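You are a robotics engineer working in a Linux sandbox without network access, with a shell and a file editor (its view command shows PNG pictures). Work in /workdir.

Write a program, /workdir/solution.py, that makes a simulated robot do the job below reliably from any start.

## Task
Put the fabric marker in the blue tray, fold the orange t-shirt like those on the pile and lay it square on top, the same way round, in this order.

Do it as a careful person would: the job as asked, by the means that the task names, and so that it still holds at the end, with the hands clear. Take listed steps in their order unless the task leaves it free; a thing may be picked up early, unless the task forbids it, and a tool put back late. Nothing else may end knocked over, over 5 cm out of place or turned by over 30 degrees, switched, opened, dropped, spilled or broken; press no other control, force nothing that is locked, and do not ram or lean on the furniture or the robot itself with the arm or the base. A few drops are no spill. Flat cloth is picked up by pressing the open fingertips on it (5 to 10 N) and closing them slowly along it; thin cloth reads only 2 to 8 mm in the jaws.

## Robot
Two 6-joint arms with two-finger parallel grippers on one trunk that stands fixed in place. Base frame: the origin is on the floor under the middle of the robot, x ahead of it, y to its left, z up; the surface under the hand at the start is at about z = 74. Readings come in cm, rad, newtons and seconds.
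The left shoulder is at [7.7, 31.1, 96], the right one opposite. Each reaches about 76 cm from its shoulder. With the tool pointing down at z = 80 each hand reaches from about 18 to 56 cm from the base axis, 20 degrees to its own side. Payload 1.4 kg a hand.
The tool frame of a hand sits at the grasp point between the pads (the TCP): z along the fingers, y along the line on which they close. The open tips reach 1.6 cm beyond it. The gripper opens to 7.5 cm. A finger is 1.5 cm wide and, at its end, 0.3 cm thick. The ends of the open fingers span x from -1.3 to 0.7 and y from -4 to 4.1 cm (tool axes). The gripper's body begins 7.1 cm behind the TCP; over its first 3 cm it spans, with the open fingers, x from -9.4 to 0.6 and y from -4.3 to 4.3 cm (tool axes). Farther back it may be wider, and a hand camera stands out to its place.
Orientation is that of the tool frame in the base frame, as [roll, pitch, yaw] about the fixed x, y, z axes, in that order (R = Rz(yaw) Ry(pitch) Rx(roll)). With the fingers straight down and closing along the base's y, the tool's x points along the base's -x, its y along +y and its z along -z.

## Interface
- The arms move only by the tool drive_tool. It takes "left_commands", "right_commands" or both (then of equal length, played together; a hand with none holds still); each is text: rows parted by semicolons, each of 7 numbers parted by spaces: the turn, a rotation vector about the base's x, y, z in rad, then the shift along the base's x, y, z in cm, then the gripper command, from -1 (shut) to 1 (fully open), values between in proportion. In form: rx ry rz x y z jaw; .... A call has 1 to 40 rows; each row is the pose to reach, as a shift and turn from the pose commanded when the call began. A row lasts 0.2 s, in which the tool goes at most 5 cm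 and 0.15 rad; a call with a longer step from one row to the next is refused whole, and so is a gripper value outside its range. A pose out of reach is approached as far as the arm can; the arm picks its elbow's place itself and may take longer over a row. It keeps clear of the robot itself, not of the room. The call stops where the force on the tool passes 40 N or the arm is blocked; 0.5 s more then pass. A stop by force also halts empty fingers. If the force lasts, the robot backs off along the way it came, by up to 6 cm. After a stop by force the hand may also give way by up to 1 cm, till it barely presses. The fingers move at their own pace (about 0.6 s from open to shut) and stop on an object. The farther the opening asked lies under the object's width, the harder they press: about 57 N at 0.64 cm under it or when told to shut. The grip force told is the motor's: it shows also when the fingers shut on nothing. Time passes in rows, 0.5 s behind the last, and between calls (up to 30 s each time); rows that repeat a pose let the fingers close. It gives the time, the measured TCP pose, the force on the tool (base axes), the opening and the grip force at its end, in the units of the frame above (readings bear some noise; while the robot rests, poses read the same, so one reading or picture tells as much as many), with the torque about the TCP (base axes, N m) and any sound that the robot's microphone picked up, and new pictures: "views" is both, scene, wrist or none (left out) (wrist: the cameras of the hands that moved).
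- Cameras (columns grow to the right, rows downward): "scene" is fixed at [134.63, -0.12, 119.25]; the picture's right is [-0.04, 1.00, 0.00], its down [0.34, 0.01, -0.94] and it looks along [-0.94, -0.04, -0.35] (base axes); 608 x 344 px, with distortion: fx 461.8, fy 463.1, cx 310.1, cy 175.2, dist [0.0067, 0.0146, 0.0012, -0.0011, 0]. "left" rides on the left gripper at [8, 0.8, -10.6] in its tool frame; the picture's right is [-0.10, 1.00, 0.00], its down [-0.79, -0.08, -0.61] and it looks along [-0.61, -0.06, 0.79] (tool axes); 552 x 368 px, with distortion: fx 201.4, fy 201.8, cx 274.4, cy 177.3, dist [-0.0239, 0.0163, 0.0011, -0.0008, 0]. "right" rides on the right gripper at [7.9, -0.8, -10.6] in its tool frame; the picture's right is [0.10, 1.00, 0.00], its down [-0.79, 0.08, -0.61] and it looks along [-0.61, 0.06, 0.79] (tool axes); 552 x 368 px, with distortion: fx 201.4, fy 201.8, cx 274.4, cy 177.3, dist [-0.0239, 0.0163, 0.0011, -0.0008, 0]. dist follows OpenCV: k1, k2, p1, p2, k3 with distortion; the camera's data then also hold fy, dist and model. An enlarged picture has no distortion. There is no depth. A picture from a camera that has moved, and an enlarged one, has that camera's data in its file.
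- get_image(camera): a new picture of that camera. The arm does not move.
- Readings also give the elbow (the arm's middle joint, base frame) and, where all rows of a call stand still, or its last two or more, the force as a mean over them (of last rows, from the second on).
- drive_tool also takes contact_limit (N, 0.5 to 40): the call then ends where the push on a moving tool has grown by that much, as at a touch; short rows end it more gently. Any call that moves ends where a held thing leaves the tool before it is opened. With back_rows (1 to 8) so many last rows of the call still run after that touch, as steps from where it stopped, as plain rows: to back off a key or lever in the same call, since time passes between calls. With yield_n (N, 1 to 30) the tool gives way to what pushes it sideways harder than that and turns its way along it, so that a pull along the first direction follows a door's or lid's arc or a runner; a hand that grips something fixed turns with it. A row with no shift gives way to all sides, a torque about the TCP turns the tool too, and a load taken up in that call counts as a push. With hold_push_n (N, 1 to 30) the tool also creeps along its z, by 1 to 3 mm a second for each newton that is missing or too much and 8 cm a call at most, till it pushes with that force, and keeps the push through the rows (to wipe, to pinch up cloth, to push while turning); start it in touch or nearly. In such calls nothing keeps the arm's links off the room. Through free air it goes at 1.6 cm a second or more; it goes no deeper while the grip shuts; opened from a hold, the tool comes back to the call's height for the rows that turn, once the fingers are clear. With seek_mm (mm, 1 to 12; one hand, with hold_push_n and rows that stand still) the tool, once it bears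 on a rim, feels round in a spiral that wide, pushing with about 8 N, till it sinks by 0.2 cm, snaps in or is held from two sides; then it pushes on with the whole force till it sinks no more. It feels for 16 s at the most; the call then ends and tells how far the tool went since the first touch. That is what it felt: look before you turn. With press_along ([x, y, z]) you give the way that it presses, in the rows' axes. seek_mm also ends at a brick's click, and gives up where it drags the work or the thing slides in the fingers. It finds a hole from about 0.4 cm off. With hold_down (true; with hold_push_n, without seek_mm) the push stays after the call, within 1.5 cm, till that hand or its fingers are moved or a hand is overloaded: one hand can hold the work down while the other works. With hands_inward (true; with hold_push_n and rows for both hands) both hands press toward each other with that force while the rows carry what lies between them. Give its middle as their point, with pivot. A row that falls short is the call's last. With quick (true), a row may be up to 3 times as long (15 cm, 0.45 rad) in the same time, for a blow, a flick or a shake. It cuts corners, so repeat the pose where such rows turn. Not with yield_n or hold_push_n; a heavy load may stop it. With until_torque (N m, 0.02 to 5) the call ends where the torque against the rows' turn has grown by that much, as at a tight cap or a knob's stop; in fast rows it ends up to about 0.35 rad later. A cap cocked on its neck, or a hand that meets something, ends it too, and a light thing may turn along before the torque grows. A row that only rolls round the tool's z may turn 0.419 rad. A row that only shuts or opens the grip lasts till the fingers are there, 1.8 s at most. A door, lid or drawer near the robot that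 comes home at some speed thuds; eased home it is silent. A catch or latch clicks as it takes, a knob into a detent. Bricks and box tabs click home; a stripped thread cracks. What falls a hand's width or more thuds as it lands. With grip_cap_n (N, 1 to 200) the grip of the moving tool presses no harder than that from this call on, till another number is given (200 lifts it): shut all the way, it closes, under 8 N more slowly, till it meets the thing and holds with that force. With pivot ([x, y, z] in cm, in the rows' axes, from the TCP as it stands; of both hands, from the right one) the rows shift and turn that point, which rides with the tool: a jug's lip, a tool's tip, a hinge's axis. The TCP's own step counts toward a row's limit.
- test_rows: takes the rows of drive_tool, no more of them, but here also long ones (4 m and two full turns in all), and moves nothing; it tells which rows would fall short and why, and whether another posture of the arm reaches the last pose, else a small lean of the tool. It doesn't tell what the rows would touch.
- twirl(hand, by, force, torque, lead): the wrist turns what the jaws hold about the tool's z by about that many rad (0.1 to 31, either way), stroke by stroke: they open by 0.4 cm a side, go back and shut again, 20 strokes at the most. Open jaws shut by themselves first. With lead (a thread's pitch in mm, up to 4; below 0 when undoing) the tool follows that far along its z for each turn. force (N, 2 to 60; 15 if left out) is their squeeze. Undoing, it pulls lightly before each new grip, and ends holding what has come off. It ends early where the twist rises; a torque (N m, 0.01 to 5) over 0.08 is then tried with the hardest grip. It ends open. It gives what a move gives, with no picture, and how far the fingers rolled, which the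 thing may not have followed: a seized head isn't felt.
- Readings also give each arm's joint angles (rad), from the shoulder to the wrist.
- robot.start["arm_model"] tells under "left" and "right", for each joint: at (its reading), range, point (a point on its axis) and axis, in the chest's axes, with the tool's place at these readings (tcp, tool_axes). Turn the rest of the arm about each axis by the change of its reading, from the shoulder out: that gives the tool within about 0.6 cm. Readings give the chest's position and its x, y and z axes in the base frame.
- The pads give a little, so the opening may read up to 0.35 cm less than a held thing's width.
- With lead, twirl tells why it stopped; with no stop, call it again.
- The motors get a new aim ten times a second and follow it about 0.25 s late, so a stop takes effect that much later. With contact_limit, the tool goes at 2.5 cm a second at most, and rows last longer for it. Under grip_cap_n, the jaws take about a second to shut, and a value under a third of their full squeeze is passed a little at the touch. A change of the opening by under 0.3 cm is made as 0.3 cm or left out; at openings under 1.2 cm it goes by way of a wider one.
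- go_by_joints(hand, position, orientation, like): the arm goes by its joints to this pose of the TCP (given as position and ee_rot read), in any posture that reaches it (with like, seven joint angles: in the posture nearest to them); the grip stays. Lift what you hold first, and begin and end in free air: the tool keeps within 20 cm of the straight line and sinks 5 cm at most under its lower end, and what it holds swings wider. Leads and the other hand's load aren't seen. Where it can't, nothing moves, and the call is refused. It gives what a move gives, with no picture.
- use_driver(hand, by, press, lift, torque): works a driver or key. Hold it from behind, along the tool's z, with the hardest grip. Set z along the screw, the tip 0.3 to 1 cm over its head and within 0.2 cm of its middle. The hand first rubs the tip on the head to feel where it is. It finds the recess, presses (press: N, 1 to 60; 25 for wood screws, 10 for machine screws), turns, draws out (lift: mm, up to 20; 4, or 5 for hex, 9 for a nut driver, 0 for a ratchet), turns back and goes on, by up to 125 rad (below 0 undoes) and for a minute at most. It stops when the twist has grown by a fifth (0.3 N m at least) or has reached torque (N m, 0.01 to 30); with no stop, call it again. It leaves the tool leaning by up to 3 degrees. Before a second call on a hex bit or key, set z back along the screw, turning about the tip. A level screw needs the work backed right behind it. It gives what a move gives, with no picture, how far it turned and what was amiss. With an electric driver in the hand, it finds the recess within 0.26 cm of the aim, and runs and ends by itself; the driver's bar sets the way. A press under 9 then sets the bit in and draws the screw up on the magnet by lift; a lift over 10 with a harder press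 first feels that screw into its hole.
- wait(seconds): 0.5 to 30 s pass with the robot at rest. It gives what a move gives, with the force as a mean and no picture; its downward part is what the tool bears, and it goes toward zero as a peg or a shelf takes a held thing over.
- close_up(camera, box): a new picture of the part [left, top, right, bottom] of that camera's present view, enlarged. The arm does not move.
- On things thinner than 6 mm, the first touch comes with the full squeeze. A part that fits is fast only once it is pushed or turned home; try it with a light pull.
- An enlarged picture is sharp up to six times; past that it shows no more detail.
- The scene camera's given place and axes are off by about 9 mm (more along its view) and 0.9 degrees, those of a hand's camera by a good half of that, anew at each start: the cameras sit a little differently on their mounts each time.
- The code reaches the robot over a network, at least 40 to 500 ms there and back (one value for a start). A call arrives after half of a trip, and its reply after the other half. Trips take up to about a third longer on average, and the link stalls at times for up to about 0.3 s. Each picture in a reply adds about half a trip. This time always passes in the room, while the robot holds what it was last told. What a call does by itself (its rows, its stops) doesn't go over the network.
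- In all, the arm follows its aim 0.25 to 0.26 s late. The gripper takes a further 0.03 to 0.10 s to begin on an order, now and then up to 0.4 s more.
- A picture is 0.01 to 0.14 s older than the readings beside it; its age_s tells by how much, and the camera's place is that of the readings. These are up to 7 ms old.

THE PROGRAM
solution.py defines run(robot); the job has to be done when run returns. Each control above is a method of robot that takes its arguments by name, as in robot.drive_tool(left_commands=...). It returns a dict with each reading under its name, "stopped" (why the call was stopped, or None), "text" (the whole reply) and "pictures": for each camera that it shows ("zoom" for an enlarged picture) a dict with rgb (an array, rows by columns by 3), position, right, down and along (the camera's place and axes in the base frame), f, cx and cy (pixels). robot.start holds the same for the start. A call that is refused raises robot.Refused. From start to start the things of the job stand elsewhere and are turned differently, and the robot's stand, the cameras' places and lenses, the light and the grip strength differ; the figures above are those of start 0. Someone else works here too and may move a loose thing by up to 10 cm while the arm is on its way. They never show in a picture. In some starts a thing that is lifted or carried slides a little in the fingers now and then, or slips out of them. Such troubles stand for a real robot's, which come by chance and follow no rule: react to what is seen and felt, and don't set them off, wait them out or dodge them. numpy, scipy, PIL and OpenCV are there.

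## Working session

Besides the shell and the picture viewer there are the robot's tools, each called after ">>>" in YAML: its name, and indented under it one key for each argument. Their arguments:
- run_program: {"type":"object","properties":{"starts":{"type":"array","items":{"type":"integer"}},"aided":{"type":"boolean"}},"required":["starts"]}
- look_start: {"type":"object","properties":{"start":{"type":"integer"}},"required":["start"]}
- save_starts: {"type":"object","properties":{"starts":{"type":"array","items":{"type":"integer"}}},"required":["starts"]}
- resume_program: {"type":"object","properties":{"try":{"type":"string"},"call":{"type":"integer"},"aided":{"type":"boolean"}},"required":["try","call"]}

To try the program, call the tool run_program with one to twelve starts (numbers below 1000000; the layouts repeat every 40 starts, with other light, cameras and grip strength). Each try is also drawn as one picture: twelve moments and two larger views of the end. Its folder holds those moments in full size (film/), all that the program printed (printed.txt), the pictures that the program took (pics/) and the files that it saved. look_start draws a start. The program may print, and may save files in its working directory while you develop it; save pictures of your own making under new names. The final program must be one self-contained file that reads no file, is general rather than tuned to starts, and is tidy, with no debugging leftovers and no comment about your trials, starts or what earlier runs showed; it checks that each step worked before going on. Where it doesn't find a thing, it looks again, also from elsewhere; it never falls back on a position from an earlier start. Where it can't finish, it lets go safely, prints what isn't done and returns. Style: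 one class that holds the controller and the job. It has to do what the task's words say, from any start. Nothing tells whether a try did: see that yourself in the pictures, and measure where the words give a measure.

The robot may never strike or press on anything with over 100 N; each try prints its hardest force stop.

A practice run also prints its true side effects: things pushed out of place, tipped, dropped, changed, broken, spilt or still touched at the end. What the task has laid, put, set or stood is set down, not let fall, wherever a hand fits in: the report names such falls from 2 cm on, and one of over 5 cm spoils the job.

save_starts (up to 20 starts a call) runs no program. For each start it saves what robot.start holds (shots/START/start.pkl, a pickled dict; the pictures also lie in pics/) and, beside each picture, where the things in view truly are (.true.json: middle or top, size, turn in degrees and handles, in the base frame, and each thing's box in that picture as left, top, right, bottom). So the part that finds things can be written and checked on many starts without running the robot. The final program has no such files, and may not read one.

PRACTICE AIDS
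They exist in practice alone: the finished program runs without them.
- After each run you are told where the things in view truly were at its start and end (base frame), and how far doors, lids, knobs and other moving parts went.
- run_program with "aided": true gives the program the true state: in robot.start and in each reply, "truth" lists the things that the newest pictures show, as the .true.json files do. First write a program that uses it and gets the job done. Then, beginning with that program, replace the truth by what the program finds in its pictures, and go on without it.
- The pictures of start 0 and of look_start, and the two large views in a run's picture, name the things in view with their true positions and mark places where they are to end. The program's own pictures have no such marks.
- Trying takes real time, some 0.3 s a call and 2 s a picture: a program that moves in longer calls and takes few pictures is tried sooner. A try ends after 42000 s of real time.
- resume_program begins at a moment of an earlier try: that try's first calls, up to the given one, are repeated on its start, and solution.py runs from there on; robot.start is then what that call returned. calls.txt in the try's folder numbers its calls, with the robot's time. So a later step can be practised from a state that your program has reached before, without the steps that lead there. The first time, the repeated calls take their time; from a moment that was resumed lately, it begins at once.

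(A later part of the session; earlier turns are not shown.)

View /workdir/pics/a.png

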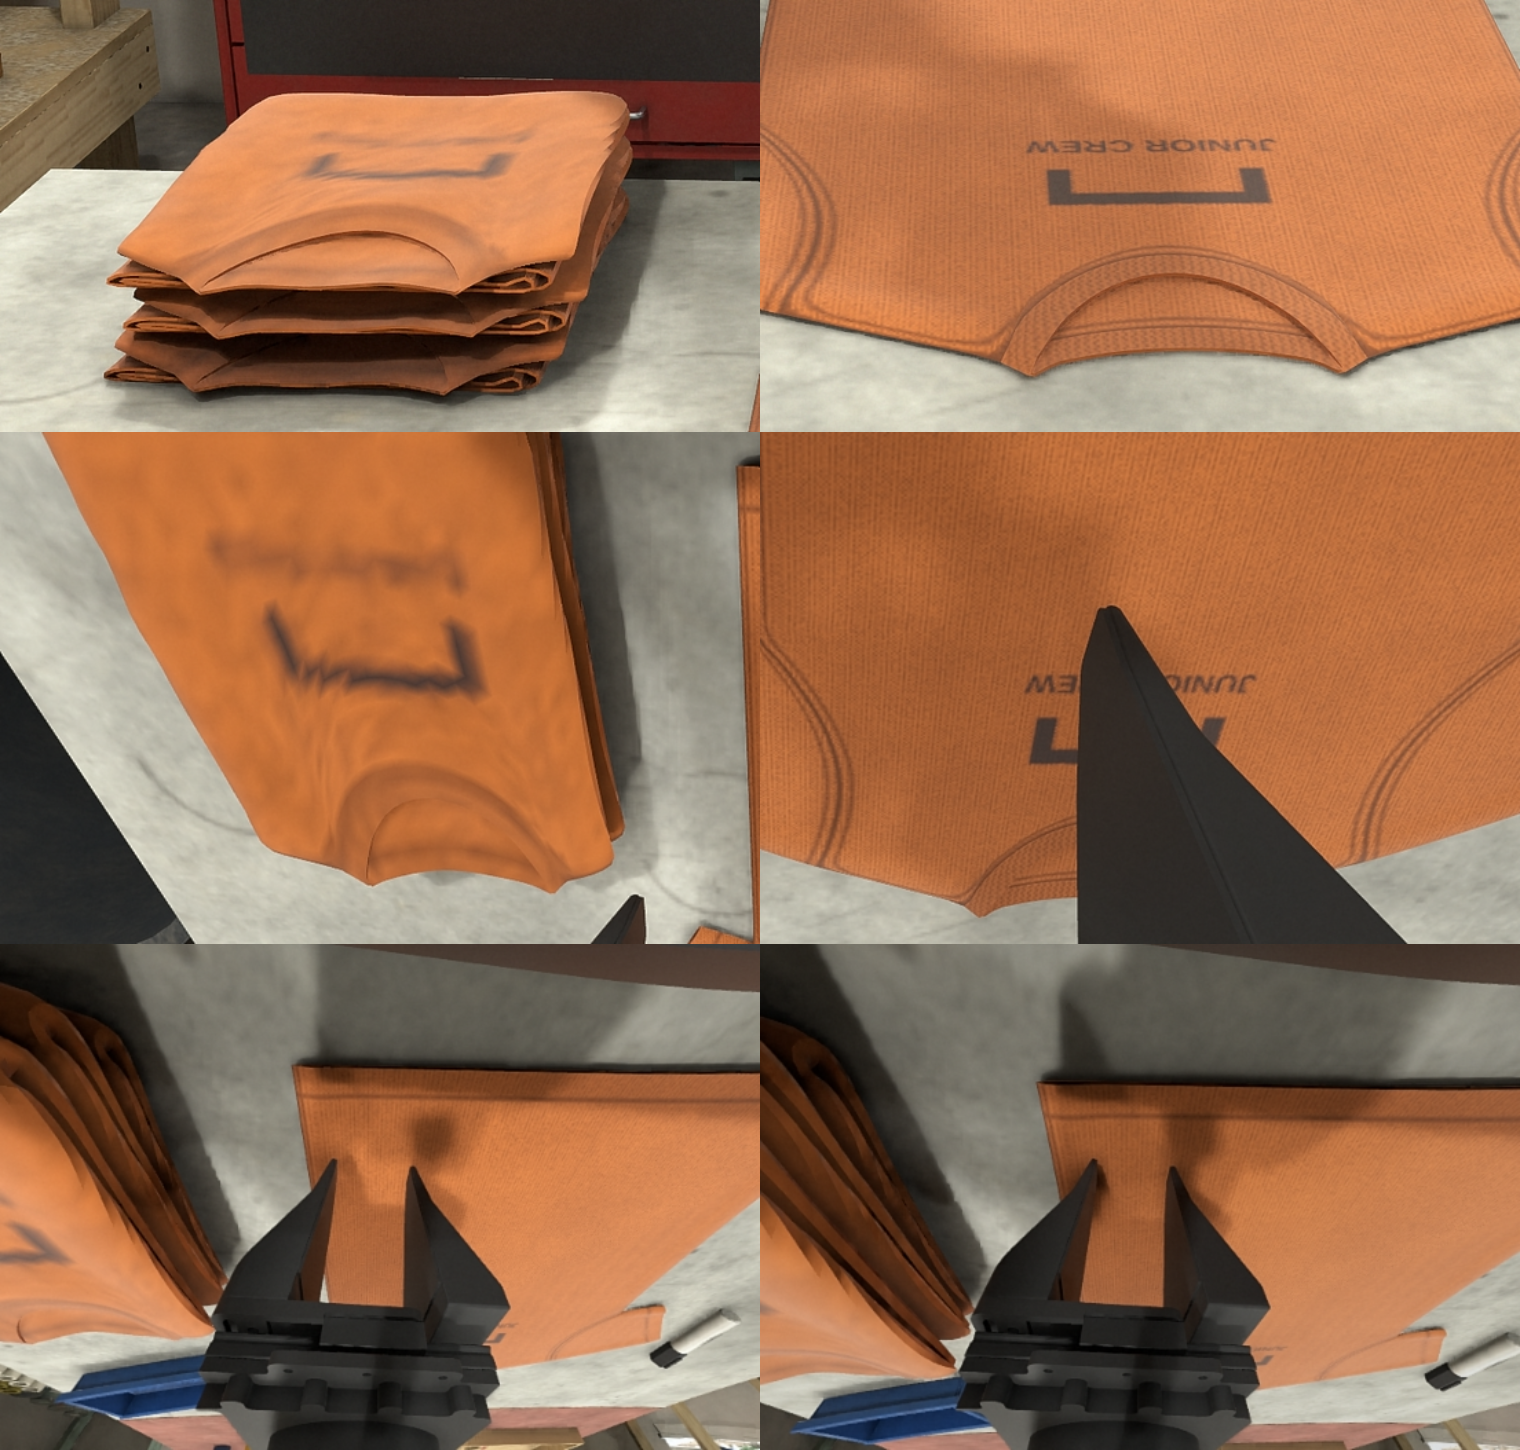

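```bash
cd /workdir; which gcc g++ cc clang tcc; python3 -c "import numba" ; python3 -c "import mujoco"; python3 -c "import matplotlib; print('mpl')"; python3 --version; pip list 2>/dev/null | head -30
cat > dev/k.py <<'EOF'
import pickle,numpy as np
np.set_printoptions(precision=3,suppress=True)
from scipy.spatial.transform import Rotation as Rot
for s in (0,5):
  d=pickle.load(open(f'shots/{s}/start.pkl','rb'))
  for h in ('left','right'):
    m=d['arm_model'][h]
    P=np.array(m['point']);A=np.array(m['axis']);q=np.array(m['at'])
    tcp=np.array(m['tcp']);R=np.array(m['tool_axes']).T
    tgt=np.array([0,0,0,np.pi/2,np.pi/2,np.pi/2,0])
    for i in range(7):
        if i==2: continue
        r=Rot.from_rotvec(A[i]/np.linalg.norm(A[i])*(tgt[i]-q[i])).as_matrix()
        P[i+1:]=(P[i+1:]-P[i])@r.T+P[i];A[i+1:]=A[i+1:]@r.T;tcp=r@(tcp-P[i])+P[i];R=r@R
    print(h);print(np.hstack([P,A]));print(tcp);print(R)
p=pickle.load(open('shots/0/start.pkl','rb'))['pictures']['scene']
def ray(u,v): return p['along']+p['right']*(u-p['cx'])/p['f']+p['down']*(v-p['cy'])/p['fy']
for uv,z in [((171,141),89.3),((499,143),89.3),((186,119),89.3),((478,123),89.3),((137,179),74),((541,186),74)]:
    r=ray(*uv);print(uv,p['position']+r*(z-p['position'][2])/r[2])
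EOF
python3 dev/k.py
```

```text
Python 3.13.15
left
[[ 6.    30.    -4.09   0.     0.    -1.   ]
 [ 8.003 29.997  0.     0.     1.     0.   ]
 [ 8.003 29.997  0.     0.     0.     0.   ]
 [ 7.997 30.    26.398  0.     1.    -0.   ]
 [32.496 29.995 32.396  0.     1.     0.   ]
 [36.452 30.001 25.     1.    -0.     0.   ]
 [32.499 29.995 21.466 -0.    -0.     1.   ]]
[28.1   29.999  8.373]
[[-1.  0.  0.]
 [ 0.  1.  0.]
 [-0.  0. -1.]]
right
[[  6.    -30.     -4.09    0.      0.      1.   ]
 [  8.    -30.001   0.      0.      1.      0.   ]
 [  8.    -30.001   0.      0.      0.      0.   ]
 [  8.001 -30.     26.397   0.      1.     -0.   ]
 [ 32.494 -29.998  32.401   0.      1.     -0.   ]
 [ 36.452 -30.006  25.001  -1.      0.     -0.   ]
 [ 32.499 -29.999  21.47    0.     -0.     -1.   ]]
[ 28.097 -30.006   8.373]
[[-1.  0.  0.]
 [ 0.  1. -0.]
 [-0. -0. -1.]]
left
[[ 6.    30.    -4.09   0.     0.    -1.   ]
 [ 7.997 29.994  0.     0.     1.     0.   ]
 [ 7.997 29.994  0.     0.     0.     0.   ]
 [ 8.001 30.002 26.399  0.     1.    -0.   ]
 [32.504 29.997 32.404  0.     1.    -0.   ]
 [36.454 30.002 24.996  1.    -0.    -0.   ]
 [32.496 30.001 21.471  0.    -0.     1.   ]]
[28.098 30.007  8.372]
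[[-1.  0. -0.]
 [ 0.  1.  0.]
 [-0.  0. -1.]]
right
[[  6.    -30.     -4.09    0.      0.      1.   ]
 [  8.001 -30.004  -0.      0.      1.      0.   ]
 [  8.001 -30.004  -0.      0.      0.      0.   ]
 [  8.001 -29.996  26.399   0.      1.     -0.   ]
 [ 32.503 -30.001  32.397   0.      1.     -0.   ]
 [ 36.453 -30.001  25.003  -1.     -0.     -0.   ]
 [ 32.5   -30.     21.475   0.     -0.     -1.   ]]
[ 28.104 -30.004   8.374]
[[-1. -0.  0.]
 [-0.  1. -0.]
 [-0. -0. -1.]]
(171, 141) [ 31.305 -36.91   89.3  ]
(499, 143) [29.974 39.585 89.3  ]
(186, 119) [  9.089 -39.884  89.3  ]
(478, 123) [10.605 40.551 89.3  ]
(137, 179) [ 16.601 -52.864  74.   ]
(541, 186) [17.568 56.982 74.   ]which: no gcc in (/usr/local/sbin:/usr/local/bin:/usr/sbin:/usr/bin:/sbin:/bin)
which: no g++ in (/usr/local/sbin:/usr/local/bin:/usr/sbin:/usr/bin:/sbin:/bin)
which: no cc in (/usr/local/sbin:/usr/local/bin:/usr/sbin:/usr/bin:/sbin:/bin)
which: no clang in (/usr/local/sbin:/usr/local/bin:/usr/sbin:/usr/bin:/sbin:/bin)
which: no tcc in (/usr/local/sbin:/usr/local/bin:/usr/sbin:/usr/bin:/sbin:/bin)
Traceback (most recent call last):
  File "<string>", line 1, in <module>
    import numba
ModuleNotFoundError: No module named 'numba'
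Traceback (most recent call last):
  File "<string>", line 1, in <module>
    import matplotlib; print('mpl')
    ^^^^^^^^^^^^^^^^^
ModuleNotFoundError: No module named 'matplotlib'
```

```bash
cd /workdir; cat > dev/lib.py <<'EOF'
import numpy as np, time, json
from scipy.spatial.transform import Rotation as Rot
np.set_printoptions(precision=2,suppress=True,linewidth=200)
HANDS=('left','right')
DOWN=np.diag([-1.,1,-1])
AXIS={'left':np.array([6.,30]),'right':np.array([6.,-30])}
def rz(a): return Rot.from_rotvec([0,0,a]).as_matrix()
def ori(yaw,pitch=0.,roll=0.):
    """yaw: heading of the hand's back; pitch: fingers forward; roll about heading"""
    return rz(yaw)@Rot.from_rotvec([roll,0,0]).as_matrix()@Rot.from_rotvec([0,-pitch,0]).as_matrix()@DOWN
def ik(h,p,R):
    W=np.asarray(p,float)-R@np.array([4.4,0,16.63])
    d=W[:2]-AXIS[h]; q1=np.arctan2(d[1],d[0]); Rl=rz(-q1)@R
    z=Rl[:,2]; n=np.hypot(z[0],z[2])
    dn=np.array([z[0],z[2]])/n
    j4=np.array([np.hypot(*d)-2,W[2]-96])-7.4*dn
    L=np.hypot(*j4); a,b=26.4,25.224
    if L>a+b-1e-6: return None
    al=np.arctan2(j4[1],j4[0]); up=al+np.arccos(np.clip((a*a+L*L-b*b)/(2*a*L),-1,1))
    e=j4-a*np.array([np.cos(up),np.sin(up)]); fo=np.arctan2(e[1],e[0])-np.arctan2(6,24.5)
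    q2=np.pi/2-up; q3=up-fo; pitch=np.arctan2(dn[0],-dn[1]); q4=np.pi/2+fo-pitch
    q5=np.arcsin(z[1])
    B=Rot.from_rotvec([0,-pitch,0]).as_matrix()@Rot.from_rotvec([q5,0,0]).as_matrix()@DOWN
    M=B.T@Rl; q6=np.arctan2(M[1,0],M[0,0])
    return np.array([q1,q2,q3,q4,q5,q6])
def margin(h,p,R):
    q=ik(h,p,R)
    if q is None: return -1
    return min(q[1]+1.536,2.059-q[1],q[2]-0.3,3.054-q[2],1.536-abs(q[3]),1.536-abs(q[4]),2.059-abs(q[5]))
def txt(R): return "; ".join(" ".join("%.4f"%v for v in r) for r in R)
def jaw(w): return float(np.clip(w/3.75-1,-1,1))
class Bot:
    def __init__(s,robot):
        s.r=robot; s.last=robot.start; s.cmd={}; s.w={}; s.t0=time.time()
        for h in HANDS: s.sync(h); s.w[h]=s.last[h+'_grip_width'] if s.last[h+'_grasp_force']<10 else 0.
    def pose(s,h): return np.array(s.last[h+'_position']),Rot.from_euler('xyz',s.last[h+'_ee_rot']).as_matrix()
    def sync(s,h): s.cmd[h]=s.pose(h)
    def log(s,tag,hs=HANDS):
        r=s.last; o='%s t=%.1f real=%.0f'%(tag,r['t'],time.time()-s.t0)
        for h in hs:
            o+=' | %s p=%s dp=%s F=%s w=%.2f g=%.0f'%(h[0],np.array(r[h+'_position']),np.array(r[h+'_position'])-s.cmd[h][0],np.array(r[h+'_force']),r[h+'_grip_width'],r[h+'_grasp_force'])
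        if r['stopped']: o+=' STOP '+str(r['stopped'])
        for k in r:
            if 'reach' in k or 'sound' in k or 'push' in k or 'press' in k: o+=' [%s: %s]'%(k,r[k])
        print(o)
        for t in r.get('truth',[]):
            if t['name']=='orange t-shirt': print('     shirt',{k:v for k,v in t.items() if k not in('name','corners')})
    def play(s,paths,tag='',**kw):
        """paths: hand -> list of (p,R,width)"""
        n=max(len(v) for v in paths.values())
        paths={h:list(v)+[v[-1]]*(n-len(v)) for h,v in paths.items()}
        for i in range(0,n,40):
            a={}
            for h,v in paths.items():
                p0,R0=s.cmd[h]
                a[h+'_commands']=txt([[*Rot.from_matrix(R@R0.T).as_rotvec(),*(p-p0),jaw(w)] for p,R,w in v[i:i+40]])
            k=dict(kw)
            if i+40<n: k.pop('views',None)
            s.last=s.r.drive_tool(**a,**k)
            short=s.last['stopped'] or any('reach' in x for x in s.last)
            for h,v in paths.items():
                p,R,w=v[i:i+40][-1]; s.cmd[h]=(np.array(p),R); s.w[h]=w
            s.log(tag,list(paths))
            if short or 'hold_push_n' in kw:
                for h in paths: s.sync(h)
            if short: break
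        return s.last
    def seg(s,a,b,n):
        rv=Rot.from_matrix(b[1]@a[1].T).as_rotvec()
        return [(a[0]+(b[0]-a[0])*t,Rot.from_rotvec(rv*t).as_matrix()@a[1],a[2]+(b[2]-a[2])*t) for t in np.arange(1,n+1)/n]
    def way(s,pts,step=3.,turn=.12):
        """pts: hand -> list of (p,R,w), any of them None to keep"""
        cur={h:(*s.cmd[h],s.w[h]) for h in pts}; out={h:[] for h in pts}
        for i in range(len(next(iter(pts.values())))):
            nx={h:tuple(c if v is None else (np.array(v,float) if j<2 else v) for j,(c,v) in enumerate(zip(cur[h],pts[h][i]))) for h in pts}
            st=step[i] if np.ndim(step) else step
            n=max(max(np.linalg.norm(nx[h][0]-cur[h][0])/st,Rot.from_matrix(nx[h][1]@cur[h][1].T).magnitude()/turn,1) for h in pts)
            for h in pts: out[h]+=s.seg(cur[h],nx[h],int(np.ceil(n-1e-6)))
            cur=nx
        return out
    def go(s,pts,tag='',step=3.,turn=.12,**kw): return s.play(s.way(pts,step,turn),tag,**kw)
    def test(s,h,p,R):
        p0,R0=s.cmd[h]
        return s.r.test_rows(**{h+'_commands':txt([[*Rot.from_matrix(R@R0.T).as_rotvec(),*(np.array(p)-p0),1]])})
EOF
cat > dev/e1.py <<'EOF'
def run(robot):
    b=Bot(robot)
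    print(b.test('right',[30,-10,76],ori(0))['text'])
    print(b.test('right',[20,-10,76],ori(0))['text'])
    print(b.test('right',[70,-10,76],ori(0))['text'])
    def ok(h,p,R):
        t=b.test(h,p,R)['text']; return t
    for h,y,yaw,pitch,roll,z in [('right',-12,0,0,0,75),('right',-12,0,-.3,0,75),('right',-12,1.57,0,0,75),('right',-12,-1.2,0,0,75),('right',-12,2.2,0,0,75),('right',-30,0,0,0,82),('right',-30,1.57,0,0,82),('right',-30,-1.57,0,0,82),('left',-25,-1.57,.45,0,82),('right',0,1.57,0,0,75),('right',10,1.57,0,0,75),('right',-12,0,0,0,90)]:
        t=ok(h,[10,y,z],ori(yaw,pitch,roll))
        print(h,y,yaw,pitch,z,t[:300])
        for x in (16,20,24):
            print('    ',x,'%.2f'%margin(h,[x,y,z],ori(yaw,pitch,roll)),ok(h,[x,y,z],ori(yaw,pitch,roll))[:160])
    print(time.time()-b.t0)
EOF
cat dev/lib.py dev/e1.py > solution.py
python3 -c "
import sys;sys.path.insert(0,'dev')
from lib import *
print(ik('right',[44.26,-3.76,90.4],Rot.from_euler('xyz',[3.121,.01,3.14]).as_matrix()))
print(ik('left',[26.71, 46.07, 99.91],Rot.from_euler('xyz',[3.124, -0.009, -3.137]).as_matrix()))
for z in (75,82,90,100,110,120):
  print(z,[ (int(np.degrees(pt)),[r for r in range(5,80) if margin('right',[6+r,-30,z],ori(0,pt))>.03][::200][:1]+[r for r in range(5,80) if margin('right',[6+r,-30,z],ori(0,pt))>.03][-1:]) for pt in np.radians([-20,0,10,20,30,40,50,70,90])])
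"
```

```text
[0.55 1.06 0.53 1.53 0.01 0.55]
[0.56 0.1  1.65 1.39 0.02 0.55]
75 [(-20, [5, 40]), (0, [7, 49]), (10, [11, 53]), (20, [15, 57]), (29, [20, 61]), (40, [24, 65]), (50, [27, 69]), (70, [43, 73]), (90, [59, 74])]
82 [(-20, [5, 38]), (0, [5, 48]), (10, [5, 52]), (20, [5, 56]), (29, [13, 60]), (40, [20, 65]), (50, [26, 68]), (70, [34, 74]), (90, [56, 76])]
90 [(-20, [5, 32]), (0, [5, 45]), (10, [5, 50]), (20, [5, 54]), (29, [5, 58]), (40, [10, 63]), (50, [14, 67]), (70, [30, 74]), (90, [48, 77])]
100 [(-20, []), (0, [11, 34]), (10, [9, 43]), (20, [7, 49]), (29, [6, 54]), (40, [8, 59]), (50, [10, 63]), (70, [18, 71]), (90, [30, 76])]
110 [(-20, []), (0, []), (10, []), (20, [21, 34]), (29, [14, 45]), (40, [10, 51]), (50, [10, 57]), (70, [15, 67]), (90, [19, 74])]
120 [(-20, []), (0, []), (10, []), (20, []), (29, []), (40, [26, 35]), (50, [15, 46]), (70, [15, 59]), (90, [17, 69])]
```

>>> run_program:
  starts: [0]
  aided: true

```text
start 0: the program ran to its end; ended at 15 s after 51 calls; force stops 0; side effects: none; picture: runs/005_start0/film.png
truly, at the start (base frame, cm): fabric marker middle [50.5, 30.7, 74.8], turned 8.0 degrees; blue tray top [63.6, -37.5, 74.4], turned -72.0 degrees; orange t-shirt middle [42.8, 1.0, 74.2], its own corners (two of the hem, then the upper outer ends) [[18.5, 16.0, 74.2], [20.9, -17.2, 74.2], [56.0, -23.3, 74.3], [52.5, 27.0, 74.3]], the middle of its top edge [63.1, 2.5, 74.2], 100% lying open; folded orange t-shirt middle [30.0, -32.4, 79.2], turned -89.0 degrees; folded orange t-shirt middle [30.1, -32.3, 77.1], turned -88.0 degrees; folded orange t-shirt middle [30.6, -33.0, 75.0], turned -90.0 degrees
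truly, at the end (base frame, cm): fabric marker middle [50.5, 30.7, 74.8], turned 8.0 degrees; blue tray top [63.6, -37.5, 74.4], turned -72.0 degrees; orange t-shirt middle [42.8, 1.0, 74.2], its own corners (two of the hem, then the upper outer ends) [[18.5, 16.0, 74.2], [20.9, -17.2, 74.2], [56.0, -23.3, 74.3], [52.5, 27.0, 74.3]], the middle of its top edge [63.1, 2.5, 74.2], 100% lying open; folded orange t-shirt middle [30.0, -32.4, 79.2], turned -89.0 degrees; folded orange t-shirt middle [30.1, -32.3, 77.1], turned -88.0 degrees; folded orange t-shirt middle [30.6, -33.0, 75.0], turned -90.0 degrees
ow 1: the arm would meet the robot's body; short by 11.7 cm and 0.611 rad; no clear posture reaches the last pose from here)
     16 0.20 right hand would fall short: row 1 (row 1: the arm would meet the robot's body; short by 8.2 cm and 0.489 rad; no clear posture reaches the last pose from here)
     20 0.31 right hand would fall short: row 1 (row 1: the arm would meet the robot's body; short by 3.0 cm and 0.192 rad; no clear posture reaches the last pose from here)
     24 0.44 every row is in reach
left -25 -1.57 0.45 82 left hand would fall short: row 1 (row 1: the arm would meet the robot's body; short by 23.0 cm and 0.489 rad; no clear posture reaches the last pose from here)
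     16 0.64 left hand would fall short: row 1 (row 1: the arm would meet the robot's body; short by 22.7 cm and 0.506 rad; no clear posture reaches the last pose from here)
     20 0.53 left hand would fall short: row 1 (row 1: the arm would meet the other arm; short by 16.1 cm and 0.367 rad; no clear posture reaches the last pose from here)
     24 0.34 left hand would fall short: row 1 (row 1: the arm would meet the other arm; short by 24.8 cm and 0.541 rad; no clear posture reaches the last pose from here; it
right 0 1.57 0 75 right hand would fall short: row 1 (row 1: the arm would meet the robot's body; short by 16.7 cm and 0.768 rad; no clear posture reaches the last pose from here)
     16 1.00 right hand would fall short: row 1 (row 1: the arm would meet the robot's body; short by 10.9 cm and 0.559 rad; no clear posture reaches the last pose from here
     20 0.96 right hand would fall short: row 1 (row 1: the arm would meet the robot's body; short by 6.9 cm and 0.367 rad; no clear posture reaches the last pose from here;
     24 0.92 every row is in reach
right 10 1.57 0 75 right hand would fall short: row 1 (row 1: the arm would meet the robot's body; short by 19.3 cm and 0.768 rad; no clear posture reaches the last pose from here)
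     16 0.71 right hand would fall short: row 1 (row 1: the arm would meet the robot's body; short by 13.0 cm and 0.559 rad; no clear posture reaches the last pose from here
     20 0.68 right hand would fall short: row 1 (row 1: the arm would meet the robot's body; short by 8.3 cm and 0.367 rad; no clear posture reaches the last pose from here;
     24 0.62 every row is in reach
right -12 0 0 90 every row is in reach
     16 0.54 every row is in reach
     20 0.54 every row is in reach
     24 0.54 every row is in reach
48.19120931625366
```

```bash
cd /workdir; cat $(ls -d runs/* | tail -1)/printed.txt
```

```text
every row is in reach
every row is in reach
right hand would fall short: row 1 (row 1: joint 4 at its end (1 is at the shoulder); short by 23.1 cm and 0.0 rad; no clear posture reaches the last pose from here)
right -12 0 0 75 right hand would fall short: row 1 (row 1: the arm would meet the robot's body; short by 11.1 cm and 0.0 rad; no clear posture reaches the last pose from here)
     16 0.52 right hand would fall short: row 1 (row 1: the arm would meet the robot's body; short by 2.4 cm and 0.0 rad; no clear posture reaches the last pose from here; i
     20 0.64 right hand would fall short: row 1 (row 1: the arm would meet the robot's body; short by 0.5 cm and 0.0 rad; no clear posture reaches the last pose from here; i
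     24 0.77 right hand would fall short: row 1 (row 1: the arm would meet the robot's body; short by 0.6 cm and 0.0 rad; no clear posture reaches the last pose from here; i
right -12 0 -0.3 75 right hand would fall short: row 1 (row 1: the arm would meet the robot's body; short by 11.5 cm and 0.105 rad; no clear posture reaches the last pose from here)
     16 0.72 every row is in reach
     20 0.87 every row is in reach
     24 0.85 every row is in reach
right -12 1.57 0 75 right hand would fall short: row 1 (row 1: the arm would meet the robot's body; short by 15.2 cm and 0.768 rad; no clear posture reaches the last pose from here)
     16 0.58 right hand would fall short: row 1 (row 1: the arm would meet the robot's body; short by 9.7 cm and 0.559 rad; no clear posture reaches the last pose from here)
     20 0.66 right hand would fall short: row 1 (row 1: the arm would meet the robot's body; short by 6.0 cm and 0.367 rad; no clear posture reaches the last pose from here;
     24 0.77 every row is in reach
right -12 -1.2 0 75 right hand would fall short: row 1 (row 1: the arm would meet the robot's body; short by 14.7 cm and 0.576 rad; no clear posture reaches the last pose from here)
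     16 -0.02 right hand would fall short: row 1 (row 1: the arm would meet the robot's body; short by 9.1 cm and 0.401 rad; no clear posture reaches the last pose from here)
     20 0.13 right hand would fall short: row 1 (row 1: the arm would meet the robot's body; short by 4.8 cm and 0.227 rad; no clear posture reaches the last pose from here;
     24 0.24 every row is in reach
right -12 2.2 0 75 right hand would fall short: row 1 (row 1: the arm would meet the robot's body; short by 15.9 cm and 1.134 rad; no clear posture reaches the last pose from here)
     16 0.51 right hand would fall short: row 1 (row 1: the arm would meet the robot's body; short by 10.3 cm and 0.82 rad; no clear posture reaches the last pose from here)
     20 0.58 right hand would fall short: row 1 (row 1: the arm would meet the robot's body; short by 6.8 cm and 0.576 rad; no clear posture reaches the last pose from here)
     24 0.67 right hand would fall short: row 1 (row 1: the arm would meet the robot's body; short by 3.8 cm and 0.349 rad; no clear posture reaches the last pose from here;
right -30 0 0 82 right hand would fall short: row 1 (row 1: the arm would meet the robot's body; short by 12.4 cm and 0.0 rad; no clear posture reaches the last pose from here)
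     16 0.30 right hand would fall short: row 1 (row 1: the arm would meet the robot's body; short by 9.1 cm and 0.0 rad; no clear posture reaches the last pose from here)
     20 0.43 right hand would fall short: row 1 (row 1: the arm would meet the robot's body; short by 5.4 cm and 0.0 rad; no clear posture reaches the last pose from here; i
     24 0.58 every row is in reach
right -30 1.57 0 82 right hand would fall short: row 1 (row 1: the arm would meet the robot's body; short by 10.4 cm and 0.541 rad; no clear posture reaches the last pose from here)
     16 0.20 right hand would fall short: row 1 (row 1: the arm would meet the robot's body; short by 8.2 cm and 0.489 rad; no clear posture reaches the last pose from here)
     20 0.31 right hand would fall short: row 1 (row 1: the arm would meet the robot's body; short by 3.0 cm and 0.192 rad; no clear posture reaches the last pose from here)
     24 0.44 every row is in reach
right -30 -1.57 0 82 right hand would fall short: row 1 (row 1: the arm would meet the robot's body; short by 11.7 cm and 0.611 rad; no clear posture reaches the last pose from here)
     16 0.20 right hand would fall short: row 1 (row 1: the arm would meet the robot's body; short by 8.2 cm and 0.489 rad; no clear posture reaches the last pose from here)
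     20 0.31 right hand would fall short: row 1 (row 1: the arm would meet the robot's body; short by 3.0 cm and 0.192 rad; no clear posture reaches the last pose from here)
     24 0.44 every row is in reach
left -25 -1.57 0.45 82 left hand would fall short: row 1 (row 1: the arm would meet the robot's body; short by 23.0 cm and 0.489 rad; no clear posture reaches the last pose from here)
     16 0.64 left hand would fall short: row 1 (row 1: the arm would meet the robot's body; short by 22.7 cm and 0.506 rad; no clear posture reaches the last pose from here)
     20 0.53 left hand would fall short: row 1 (row 1: the arm would meet the other arm; short by 16.1 cm and 0.367 rad; no clear posture reaches the last pose from here)
     24 0.34 left hand would fall short: row 1 (row 1: the arm would meet the other arm; short by 24.8 cm and 0.541 rad; no clear posture reaches the last pose from here; it
right 0 1.57 0 75 right hand would fall short: row 1 (row 1: the arm would meet the robot's body; short by 16.7 cm and 0.768 rad; no clear posture reaches the last pose from here)
     16 1.00 right hand would fall short: row 1 (row 1: the arm would meet the robot's body; short by 10.9 cm and 0.559 rad; no clear posture reaches the last pose from here
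     20 0.96 right hand would fall short: row 1 (row 1: the arm would meet the robot's body; short by 6.9 cm and 0.367 rad; no clear posture reaches the last pose from here;
     24 0.92 every row is in reach
right 10 1.57 0 75 right hand would fall short: row 1 (row 1: the arm would meet the robot's body; short by 19.3 cm and 0.768 rad; no clear posture reaches the last pose from here)
     16 0.71 right hand would fall short: row 1 (row 1: the arm would meet the robot's body; short by 13.0 cm and 0.559 rad; no clear posture reaches the last pose from here
     20 0.68 right hand would fall short: row 1 (row 1: the arm would meet the robot's body; short by 8.3 cm and 0.367 rad; no clear posture reaches the last pose from here;
     24 0.62 every row is in reach
right -12 0 0 90 every row is in reach
     16 0.54 every row is in reach
     20 0.54 every row is in reach
     24 0.54 every row is in reach
48.19120931625366
```

```bash
cd /workdir; cat >> dev/lib.py <<'EOF'
def project(pic,P):
    d=np.atleast_2d(P)-pic['position']; z=d@pic['along']
    return np.stack([pic['cx']+pic['f']*(d@pic['right'])/z,pic['cy']+pic.get('fy',pic['f'])*(d@pic['down'])/z],1)
def zoom(b,lo,hi):
    pic=b.r.start['pictures'].get('scene') or b.r.get_image(camera='scene')['pictures']['scene']
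    uv=project(pic,np.array([[x,y,z] for x in (lo[0],hi[0]) for y in (lo[1],hi[1]) for z in (lo[2],hi[2])],float))
    a=np.clip(uv.min(0),0,[600,340]); c=np.clip(uv.max(0),8,[608,344])
    return b.r.close_up(camera='scene',box=[int(a[0]),int(a[1]),int(c[0]),int(c[1])])
def pinch(b,hs,push=7,n=6,views='wrist'):
    b.play({h:[(*b.cmd[h],b.w[h])]*3+[(*b.cmd[h],b.w[h]*(1-(i+1)/n)) for i in range(n)]+[(*b.cmd[h],0)] for h in hs},'pinch',hold_push_n=push,views=views)
EOF
cat > dev/e2.py <<'EOF'
def run(robot):
    b=Bot(robot); key=robot.start['left_position'][1]
    if key>40:
        RL,RR=ori(-np.pi/2),ori(np.pi/2)
        b.go({'left':[([40,14.5,85],RL,4),([40,14.5,76.3],RL,4)],'right':[([42,-12.5,85],RR,4),([42,-12.5,76.3],RR,4)]},'above',views='wrist')
        pinch(b,HANDS)
        b.go({'left':[([40,14.5,82],RL,0)],'right':[([42,-12.5,82],RR,0)]},'lift',step=2,views='wrist')
        zoom(b,[20,-25,74],[65,25,85])
        b.go({'left':[([40,14.5,100],ori(-np.pi/2,0,0),0)],'right':[([40,-12.5,100],RR,0)]},'lift',step=3,views='wrist')
        zoom(b,[20,-25,74],[65,25,100])
        b.go({'left':[([40,14.5,97],RL,0),([24,14.5,80],RL,0)],'right':[([40,-12.5,97],RR,0),([24,-12.5,80],RR,0)]},'lay',step=2.5,views='wrist')
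        zoom(b,[20,-25,74],[65,25,85])
    else:
        R=ori(0)
        b.go({'left':[([30,35,96],R,7.5)],'right':[([40,-8,85],R,3)]},'above')
        b.go({'right':[([40,-8,76.3],R,3)]},'above',views='wrist')
        pinch(b,['right'])
        b.go({'right':[([40,-8,80],R,0)]},'lift',step=2,views='wrist')
        zoom(b,[20,-25,74],[65,25,85])
        b.go({'right':[([40,-8,90],R,0)]},'lift',step=3,views='wrist')
        zoom(b,[20,-25,74],[65,25,90])
        b.go({'right':[([40,-8,77],R,0),([40,-8,77],R,3),([40,-8,77],R,3),([40,-8,88],R,3)]},'down',step=3,views='wrist')
        zoom(b,[20,-25,74],[65,25,85])
EOF
cat dev/lib.py dev/e2.py > solution.py
cat > dev/sheet.py <<'EOF'
import sys,glob,cv2,numpy as np,os
def sheet(files,out,cols=3,w=600):
    ims=[]
    for f in files:
        i=cv2.imread(f); i=cv2.resize(i,(w,int(round(w*i.shape[0]/i.shape[1]))),interpolation=cv2.INTER_AREA)
        cv2.putText(i,os.path.basename(f)[:-4],(4,16),0,.5,(0,255,255),1); ims.append(i)
    rows=[]
    for k in range(0,len(ims),cols):
        r=ims[k:k+cols]; h=max(i.shape[0] for i in r)
        r=[np.vstack([i,np.zeros((h-i.shape[0],w,3),np.uint8)]) for i in r]
        while len(r)<cols: r.append(np.zeros((h,w,3),np.uint8))
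        rows.append(np.hstack(r))
    cv2.imwrite(out,np.vstack(rows))
if __name__=='__main__':
    run=glob.glob('/workdir/runs/%s*'%sys.argv[1])[0]
    pat=sys.argv[2] if len(sys.argv)>2 else '*'
    fs=sorted(set(sum([glob.glob(f'{run}/pics/{p}.png') for p in pat.split(',')],[])))
    fs=[f for f in fs if '/000_' not in f]
    sheet(fs,'/workdir/pics/'+(sys.argv[3] if len(sys.argv)>3 else 'a')+'.png',int(sys.argv[4]) if len(sys.argv)>4 else 3,int(sys.argv[5]) if len(sys.argv)>5 else 500)
EOF
```

```text
(no output)
```

>>> run_program:
  starts: [0,1]
  aided: true

```text
start 0: the program ran to its end; ended at 18 s after 8 calls; force stops 0; side effects: crew tee is still touched; picture: runs/006_start0/film.png
truly, at the start (base frame, cm): fabric marker middle [50.5, 30.7, 74.8], turned 8.0 degrees; blue tray top [63.6, -37.5, 74.4], turned -72.0 degrees; orange t-shirt middle [42.8, 1.0, 74.2], its own corners (two of the hem, then the upper outer ends) [[18.5, 16.0, 74.2], [20.9, -17.2, 74.2], [56.0, -23.3, 74.3], [52.5, 27.0, 74.3]], the middle of its top edge [63.1, 2.5, 74.2], 100% lying open; folded orange t-shirt middle [30.0, -32.4, 79.2], turned -89.0 degrees; folded orange t-shirt middle [30.1, -32.3, 77.1], turned -88.0 degrees; folded orange t-shirt middle [30.6, -33.0, 75.0], turned -90.0 degrees
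truly, at the end (base frame, cm): fabric marker middle [50.5, 30.7, 74.8], turned 8.0 degrees; blue tray top [63.6, -37.5, 74.4], turned -72.0 degrees; orange t-shirt middle [30.4, 1.1, 75.2], its own corners (two of the hem, then the upper outer ends) [[34.9, 17.4, 74.1], [35.6, -11.6, 74.1], [33.3, -17.1, 74.1], [31.9, 19.1, 74.1]], the middle of its top edge [41.4, 1.1, 74.2], 49% lying open; folded orange t-shirt middle [30.1, -32.3, 77.1], turned -88.0 degrees; folded orange t-shirt middle [30.0, -32.4, 79.2], turned -89.0 degrees; folded orange t-shirt middle [30.6, -33.0, 75.0], turned -90.0 degrees
above t=4.1 real=15 | l p=[40.24 14.45 76.94] dp=[ 0.24 -0.05  0.64] F=[0.5 0.8 1.2] w=3.99 g=0 | r p=[ 42.13 -12.19  76.88] dp=[0.13 0.31 0.58] F=[-0.4  0.1  1.5] w=3.99 g=0
     shirt {'centre': [42.8, 1.0, 74.2], 'top_z': 74.8, 'own_corners': [[18.5, 16.0, 74.2], [20.9, -17.2, 74.2], [56.0, -23.3, 74.3], [52.5, 27.0, 74.3]], 'lies_open': 1.0, 'neck': [63.1, 2.5, 74.2]}
pinch t=8.4 real=136 | l p=[40.57 14.39 75.91] dp=[ 0.57 -0.11 -0.39] F=[-0.7 -0.9  8.8] w=0.30 g=56 | r p=[ 42.47 -12.19  75.92] dp=[ 0.47  0.31 -0.38] F=[-0.4  0.   7.1] w=0.30 g=57
     shirt {'centre': [43.0, 1.0, 74.3], 'top_z': 75.7, 'own_corners': [[20.9, 16.2, 74.2], [23.2, -17.0, 74.7], [54.8, -23.4, 74.2], [51.3, 26.9, 74.2]], 'lies_open': 0.98, 'neck': [61.9, 2.4, 74.2]}
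lift t=10.4 real=204 | l p=[39.37 14.65 79.48] dp=[-0.63  0.15 -2.52] F=[-0.4 -0.8 -0.8] w=0.30 g=57 | r p=[ 41.32 -12.8   79.24] dp=[-0.68 -0.3  -2.76] F=[-1.2  0.1 -0.4] w=0.30 g=57
     shirt {'centre': [41.8, 0.9, 74.8], 'top_z': 78.9, 'own_corners': [[20.9, 16.1, 74.2], [23.2, -17.1, 74.4], [53.5, -23.2, 74.2], [49.0, 26.7, 74.3]], 'lies_open': 0.93, 'neck': [59.7, 2.5, 74.2]}
lift t=13.3 real=286 | l p=[39.48 14.57 97.48] dp=[-0.52  0.07 -2.52] F=[-1.7  1.2 -1.6] w=0.30 g=57 | r p=[ 39.68 -12.81  97.12] dp=[-0.32 -0.31 -2.88] F=[-0.8 -0.4 -1.5] w=0.30 g=57
     shirt {'centre': [39.6, 0.9, 86.1], 'top_z': 96.9, 'own_corners': [[34.6, 15.7, 76.7], [36.8, -11.1, 75.3], [36.1, -17.1, 80.7], [35.8, 18.8, 81.4]], 'lies_open': 0.14, 'neck': [40.9, 1.0, 74.8]}
lay t=17.2 real=367 | l p=[23.71 14.49 78.6 ] dp=[-0.29 -0.01 -1.4 ] F=[ 0.9 -0.1 -0.4] w=0.30 g=57 | r p=[ 23.68 -12.62  78.54] dp=[-0.32 -0.12 -1.46] F=[-0.2  0.   0.4] w=0.30 g=57
     shirt {'centre': [30.4, 1.1, 75.2], 'top_z': 78.1, 'own_corners': [[34.9, 17.4, 74.1], [35.6, -11.6, 74.1], [33.3, -17.1, 74.1], [31.9, 19.1, 74.1]], 'lies_open': 0.49, 'neck': [41.4, 1.1, 74.2]}

start 1: the program ran to its end; ended at 22 s after 9 calls; force stops 0; side effects: none; picture: runs/006_start1/film.png
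truly, at the start (base frame, cm): fabric marker middle [49.9, 38.8, 74.8], turned -33.0 degrees; blue tray top [62.7, -36.3, 74.4], turned -77.0 degrees; orange t-shirt middle [42.8, 1.0, 74.2], its own corners (two of the hem, then the upper outer ends) [[18.5, 16.0, 74.2], [20.9, -17.2, 74.2], [56.0, -23.3, 74.3], [52.5, 27.0, 74.3]], the middle of its top edge [63.1, 2.5, 74.2], 100% lying open; folded orange t-shirt middle [31.1, -35.8, 79.2], turned -91.0 degrees; folded orange t-shirt middle [31.0, -35.8, 77.1], turned -90.0 degrees; folded orange t-shirt middle [31.5, -36.6, 75.0], turned -93.0 degrees; blue tray middle [62.7, -36.3, 75.5], turned -77.0 degrees
truly, at the end (base frame, cm): fabric marker middle [49.9, 38.8, 74.8], turned -33.0 degrees; blue tray top [62.7, -36.3, 74.4], turned -77.0 degrees; orange t-shirt middle [41.7, -1.6, 74.6], its own corners (two of the hem, then the upper outer ends) [[19.2, 10.7, 74.2], [31.8, -18.5, 74.2], [45.0, -21.4, 74.1], [51.5, 21.7, 74.2]], the middle of its top edge [59.7, -3.6, 74.2], 78% lying open; folded orange t-shirt middle [31.1, -35.8, 79.2], turned -91.0 degrees; folded orange t-shirt middle [31.0, -35.8, 77.1], turned -90.0 degrees; folded orange t-shirt middle [31.5, -36.6, 75.0], turned -93.0 degrees; blue tray middle [62.7, -36.3, 75.5], turned -77.0 degrees
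above t=2.2 real=6 | l p=[29.88 35.19 95.99] dp=[-0.12  0.19 -0.01] F=[-2.4  0.2 -0.7] w=7.49 g=0 | r p=[39.38 -8.29 85.33] dp=[-0.62 -0.29  0.33] F=[-3.8 -0.8  0.2] w=3.04 g=0
     shirt {'centre': [42.8, 1.0, 74.2], 'top_z': 74.8, 'own_corners': [[18.5, 16.0, 74.2], [20.9, -17.2, 74.2], [56.0, -23.3, 74.3], [52.5, 27.0, 74.3]], 'lies_open': 1.0, 'neck': [63.1, 2.5, 74.2]}
above t=3.5 real=10 | r p=[40.25 -7.71 76.89] dp=[0.25 0.29 0.59] F=[1.1 0.9 1.3] w=3.04 g=0
     shirt {'centre': [42.8, 1.0, 74.2], 'top_z': 74.8, 'own_corners': [[18.5, 16.0, 74.2], [20.9, -17.2, 74.2], [56.0, -23.3, 74.3], [52.5, 27.0, 74.3]], 'lies_open': 1.0, 'neck': [63.1, 2.5, 74.2]}
pinch t=15.9 real=365 | r p=[40.18 -7.72 75.91] dp=[ 0.18  0.28 -0.39] F=[0.1 0.3 8.4] w=0.56 g=6
     shirt {'centre': [42.8, 0.5, 74.2], 'top_z': 75.6, 'own_corners': [[19.2, 15.3, 74.2], [22.0, -17.6, 74.2], [55.0, -23.2, 74.2], [51.8, 26.1, 74.2]], 'lies_open': 1.0, 'neck': [62.8, 1.9, 74.2]}
lift t=17.2 real=398 | r p=[39.52 -8.23 76.97] dp=[-0.48 -0.23 -3.03] F=[-0.3  0.5 -1.1] w=0.32 g=59
     shirt {'centre': [42.4, 0.1, 74.3], 'top_z': 76.3, 'own_corners': [[19.2, 15.2, 74.2], [21.9, -17.8, 74.2], [54.5, -23.5, 74.2], [51.7, 25.4, 74.2]], 'lies_open': 1.0, 'neck': [62.3, 0.8, 74.2]}
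lift t=18.9 real=432 | r p=[39.58 -8.07 86.89] dp=[-0.42 -0.07 -3.11] F=[-1.6 -0.5 -2.3] w=0.32 g=59
     shirt {'centre': [41.6, -1.6, 76.3], 'top_z': 86.1, 'own_corners': [[19.3, 10.7, 74.2], [31.8, -18.5, 74.2], [44.7, -20.8, 74.2], [51.6, 21.8, 74.2]], 'lies_open': 0.77, 'neck': [59.7, -3.6, 74.2]}
down t=22.2 real=496 | r p=[39.47 -8.26 84.98] dp=[-0.53 -0.26 -3.02] F=[-1.8 -0.2 -0.1] w=3.01 g=0
     shirt {'centre': [41.7, -1.6, 74.6], 'top_z': 78.1, 'own_corners': [[19.2, 10.7, 74.2], [31.8, -18.5, 74.2], [45.0, -21.4, 74.1], [51.5, 21.7, 74.2]], 'lies_open': 0.78, 'neck': [59.7, -3.6, 74.2]}
```

```bash
cd /workdir; for d in $(ls -d runs/* | tail -2); do echo $d; cat $d/printed.txt; done
```

```text
runs/006_start0
above t=4.1 real=15 | l p=[40.24 14.45 76.94] dp=[ 0.24 -0.05  0.64] F=[0.5 0.8 1.2] w=3.99 g=0 | r p=[ 42.13 -12.19  76.88] dp=[0.13 0.31 0.58] F=[-0.4  0.1  1.5] w=3.99 g=0
     shirt {'centre': [42.8, 1.0, 74.2], 'top_z': 74.8, 'own_corners': [[18.5, 16.0, 74.2], [20.9, -17.2, 74.2], [56.0, -23.3, 74.3], [52.5, 27.0, 74.3]], 'lies_open': 1.0, 'neck': [63.1, 2.5, 74.2]}
pinch t=8.4 real=136 | l p=[40.57 14.39 75.91] dp=[ 0.57 -0.11 -0.39] F=[-0.7 -0.9  8.8] w=0.30 g=56 | r p=[ 42.47 -12.19  75.92] dp=[ 0.47  0.31 -0.38] F=[-0.4  0.   7.1] w=0.30 g=57
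     shirt {'centre': [43.0, 1.0, 74.3], 'top_z': 75.7, 'own_corners': [[20.9, 16.2, 74.2], [23.2, -17.0, 74.7], [54.8, -23.4, 74.2], [51.3, 26.9, 74.2]], 'lies_open': 0.98, 'neck': [61.9, 2.4, 74.2]}
lift t=10.4 real=204 | l p=[39.37 14.65 79.48] dp=[-0.63  0.15 -2.52] F=[-0.4 -0.8 -0.8] w=0.30 g=57 | r p=[ 41.32 -12.8   79.24] dp=[-0.68 -0.3  -2.76] F=[-1.2  0.1 -0.4] w=0.30 g=57
     shirt {'centre': [41.8, 0.9, 74.8], 'top_z': 78.9, 'own_corners': [[20.9, 16.1, 74.2], [23.2, -17.1, 74.4], [53.5, -23.2, 74.2], [49.0, 26.7, 74.3]], 'lies_open': 0.93, 'neck': [59.7, 2.5, 74.2]}
lift t=13.3 real=286 | l p=[39.48 14.57 97.48] dp=[-0.52  0.07 -2.52] F=[-1.7  1.2 -1.6] w=0.30 g=57 | r p=[ 39.68 -12.81  97.12] dp=[-0.32 -0.31 -2.88] F=[-0.8 -0.4 -1.5] w=0.30 g=57
     shirt {'centre': [39.6, 0.9, 86.1], 'top_z': 96.9, 'own_corners': [[34.6, 15.7, 76.7], [36.8, -11.1, 75.3], [36.1, -17.1, 80.7], [35.8, 18.8, 81.4]], 'lies_open': 0.14, 'neck': [40.9, 1.0, 74.8]}
lay t=17.2 real=367 | l p=[23.71 14.49 78.6 ] dp=[-0.29 -0.01 -1.4 ] F=[ 0.9 -0.1 -0.4] w=0.30 g=57 | r p=[ 23.68 -12.62  78.54] dp=[-0.32 -0.12 -1.46] F=[-0.2  0.   0.4] w=0.30 g=57
     shirt {'centre': [30.4, 1.1, 75.2], 'top_z': 78.1, 'own_corners': [[34.9, 17.4, 74.1], [35.6, -11.6, 74.1], [33.3, -17.1, 74.1], [31.9, 19.1, 74.1]], 'lies_open': 0.49, 'neck': [41.4, 1.1, 74.2]}
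runs/006_start1
above t=2.2 real=6 | l p=[29.88 35.19 95.99] dp=[-0.12  0.19 -0.01] F=[-2.4  0.2 -0.7] w=7.49 g=0 | r p=[39.38 -8.29 85.33] dp=[-0.62 -0.29  0.33] F=[-3.8 -0.8  0.2] w=3.04 g=0
     shirt {'centre': [42.8, 1.0, 74.2], 'top_z': 74.8, 'own_corners': [[18.5, 16.0, 74.2], [20.9, -17.2, 74.2], [56.0, -23.3, 74.3], [52.5, 27.0, 74.3]], 'lies_open': 1.0, 'neck': [63.1, 2.5, 74.2]}
above t=3.5 real=10 | r p=[40.25 -7.71 76.89] dp=[0.25 0.29 0.59] F=[1.1 0.9 1.3] w=3.04 g=0
     shirt {'centre': [42.8, 1.0, 74.2], 'top_z': 74.8, 'own_corners': [[18.5, 16.0, 74.2], [20.9, -17.2, 74.2], [56.0, -23.3, 74.3], [52.5, 27.0, 74.3]], 'lies_open': 1.0, 'neck': [63.1, 2.5, 74.2]}
pinch t=15.9 real=365 | r p=[40.18 -7.72 75.91] dp=[ 0.18  0.28 -0.39] F=[0.1 0.3 8.4] w=0.56 g=6
     shirt {'centre': [42.8, 0.5, 74.2], 'top_z': 75.6, 'own_corners': [[19.2, 15.3, 74.2], [22.0, -17.6, 74.2], [55.0, -23.2, 74.2], [51.8, 26.1, 74.2]], 'lies_open': 1.0, 'neck': [62.8, 1.9, 74.2]}
lift t=17.2 real=398 | r p=[39.52 -8.23 76.97] dp=[-0.48 -0.23 -3.03] F=[-0.3  0.5 -1.1] w=0.32 g=59
     shirt {'centre': [42.4, 0.1, 74.3], 'top_z': 76.3, 'own_corners': [[19.2, 15.2, 74.2], [21.9, -17.8, 74.2], [54.5, -23.5, 74.2], [51.7, 25.4, 74.2]], 'lies_open': 1.0, 'neck': [62.3, 0.8, 74.2]}
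lift t=18.9 real=432 | r p=[39.58 -8.07 86.89] dp=[-0.42 -0.07 -3.11] F=[-1.6 -0.5 -2.3] w=0.32 g=59
     shirt {'centre': [41.6, -1.6, 76.3], 'top_z': 86.1, 'own_corners': [[19.3, 10.7, 74.2], [31.8, -18.5, 74.2], [44.7, -20.8, 74.2], [51.6, 21.8, 74.2]], 'lies_open': 0.77, 'neck': [59.7, -3.6, 74.2]}
down t=22.2 real=496 | r p=[39.47 -8.26 84.98] dp=[-0.53 -0.26 -3.02] F=[-1.8 -0.2 -0.1] w=3.01 g=0
     shirt {'centre': [41.7, -1.6, 74.6], 'top_z': 78.1, 'own_corners': [[19.2, 10.7, 74.2], [31.8, -18.5, 74.2], [45.0, -21.4, 74.1], [51.5, 21.7, 74.2]], 'lies_open': 0.78, 'neck': [59.7, -3.6, 74.2]}
```

```bash
cd /workdir; python3 dev/sheet.py 006_start0 '*' a 3 600; python3 dev/sheet.py 006_start1 '*' b 3 600
```

```text
(no output)
```

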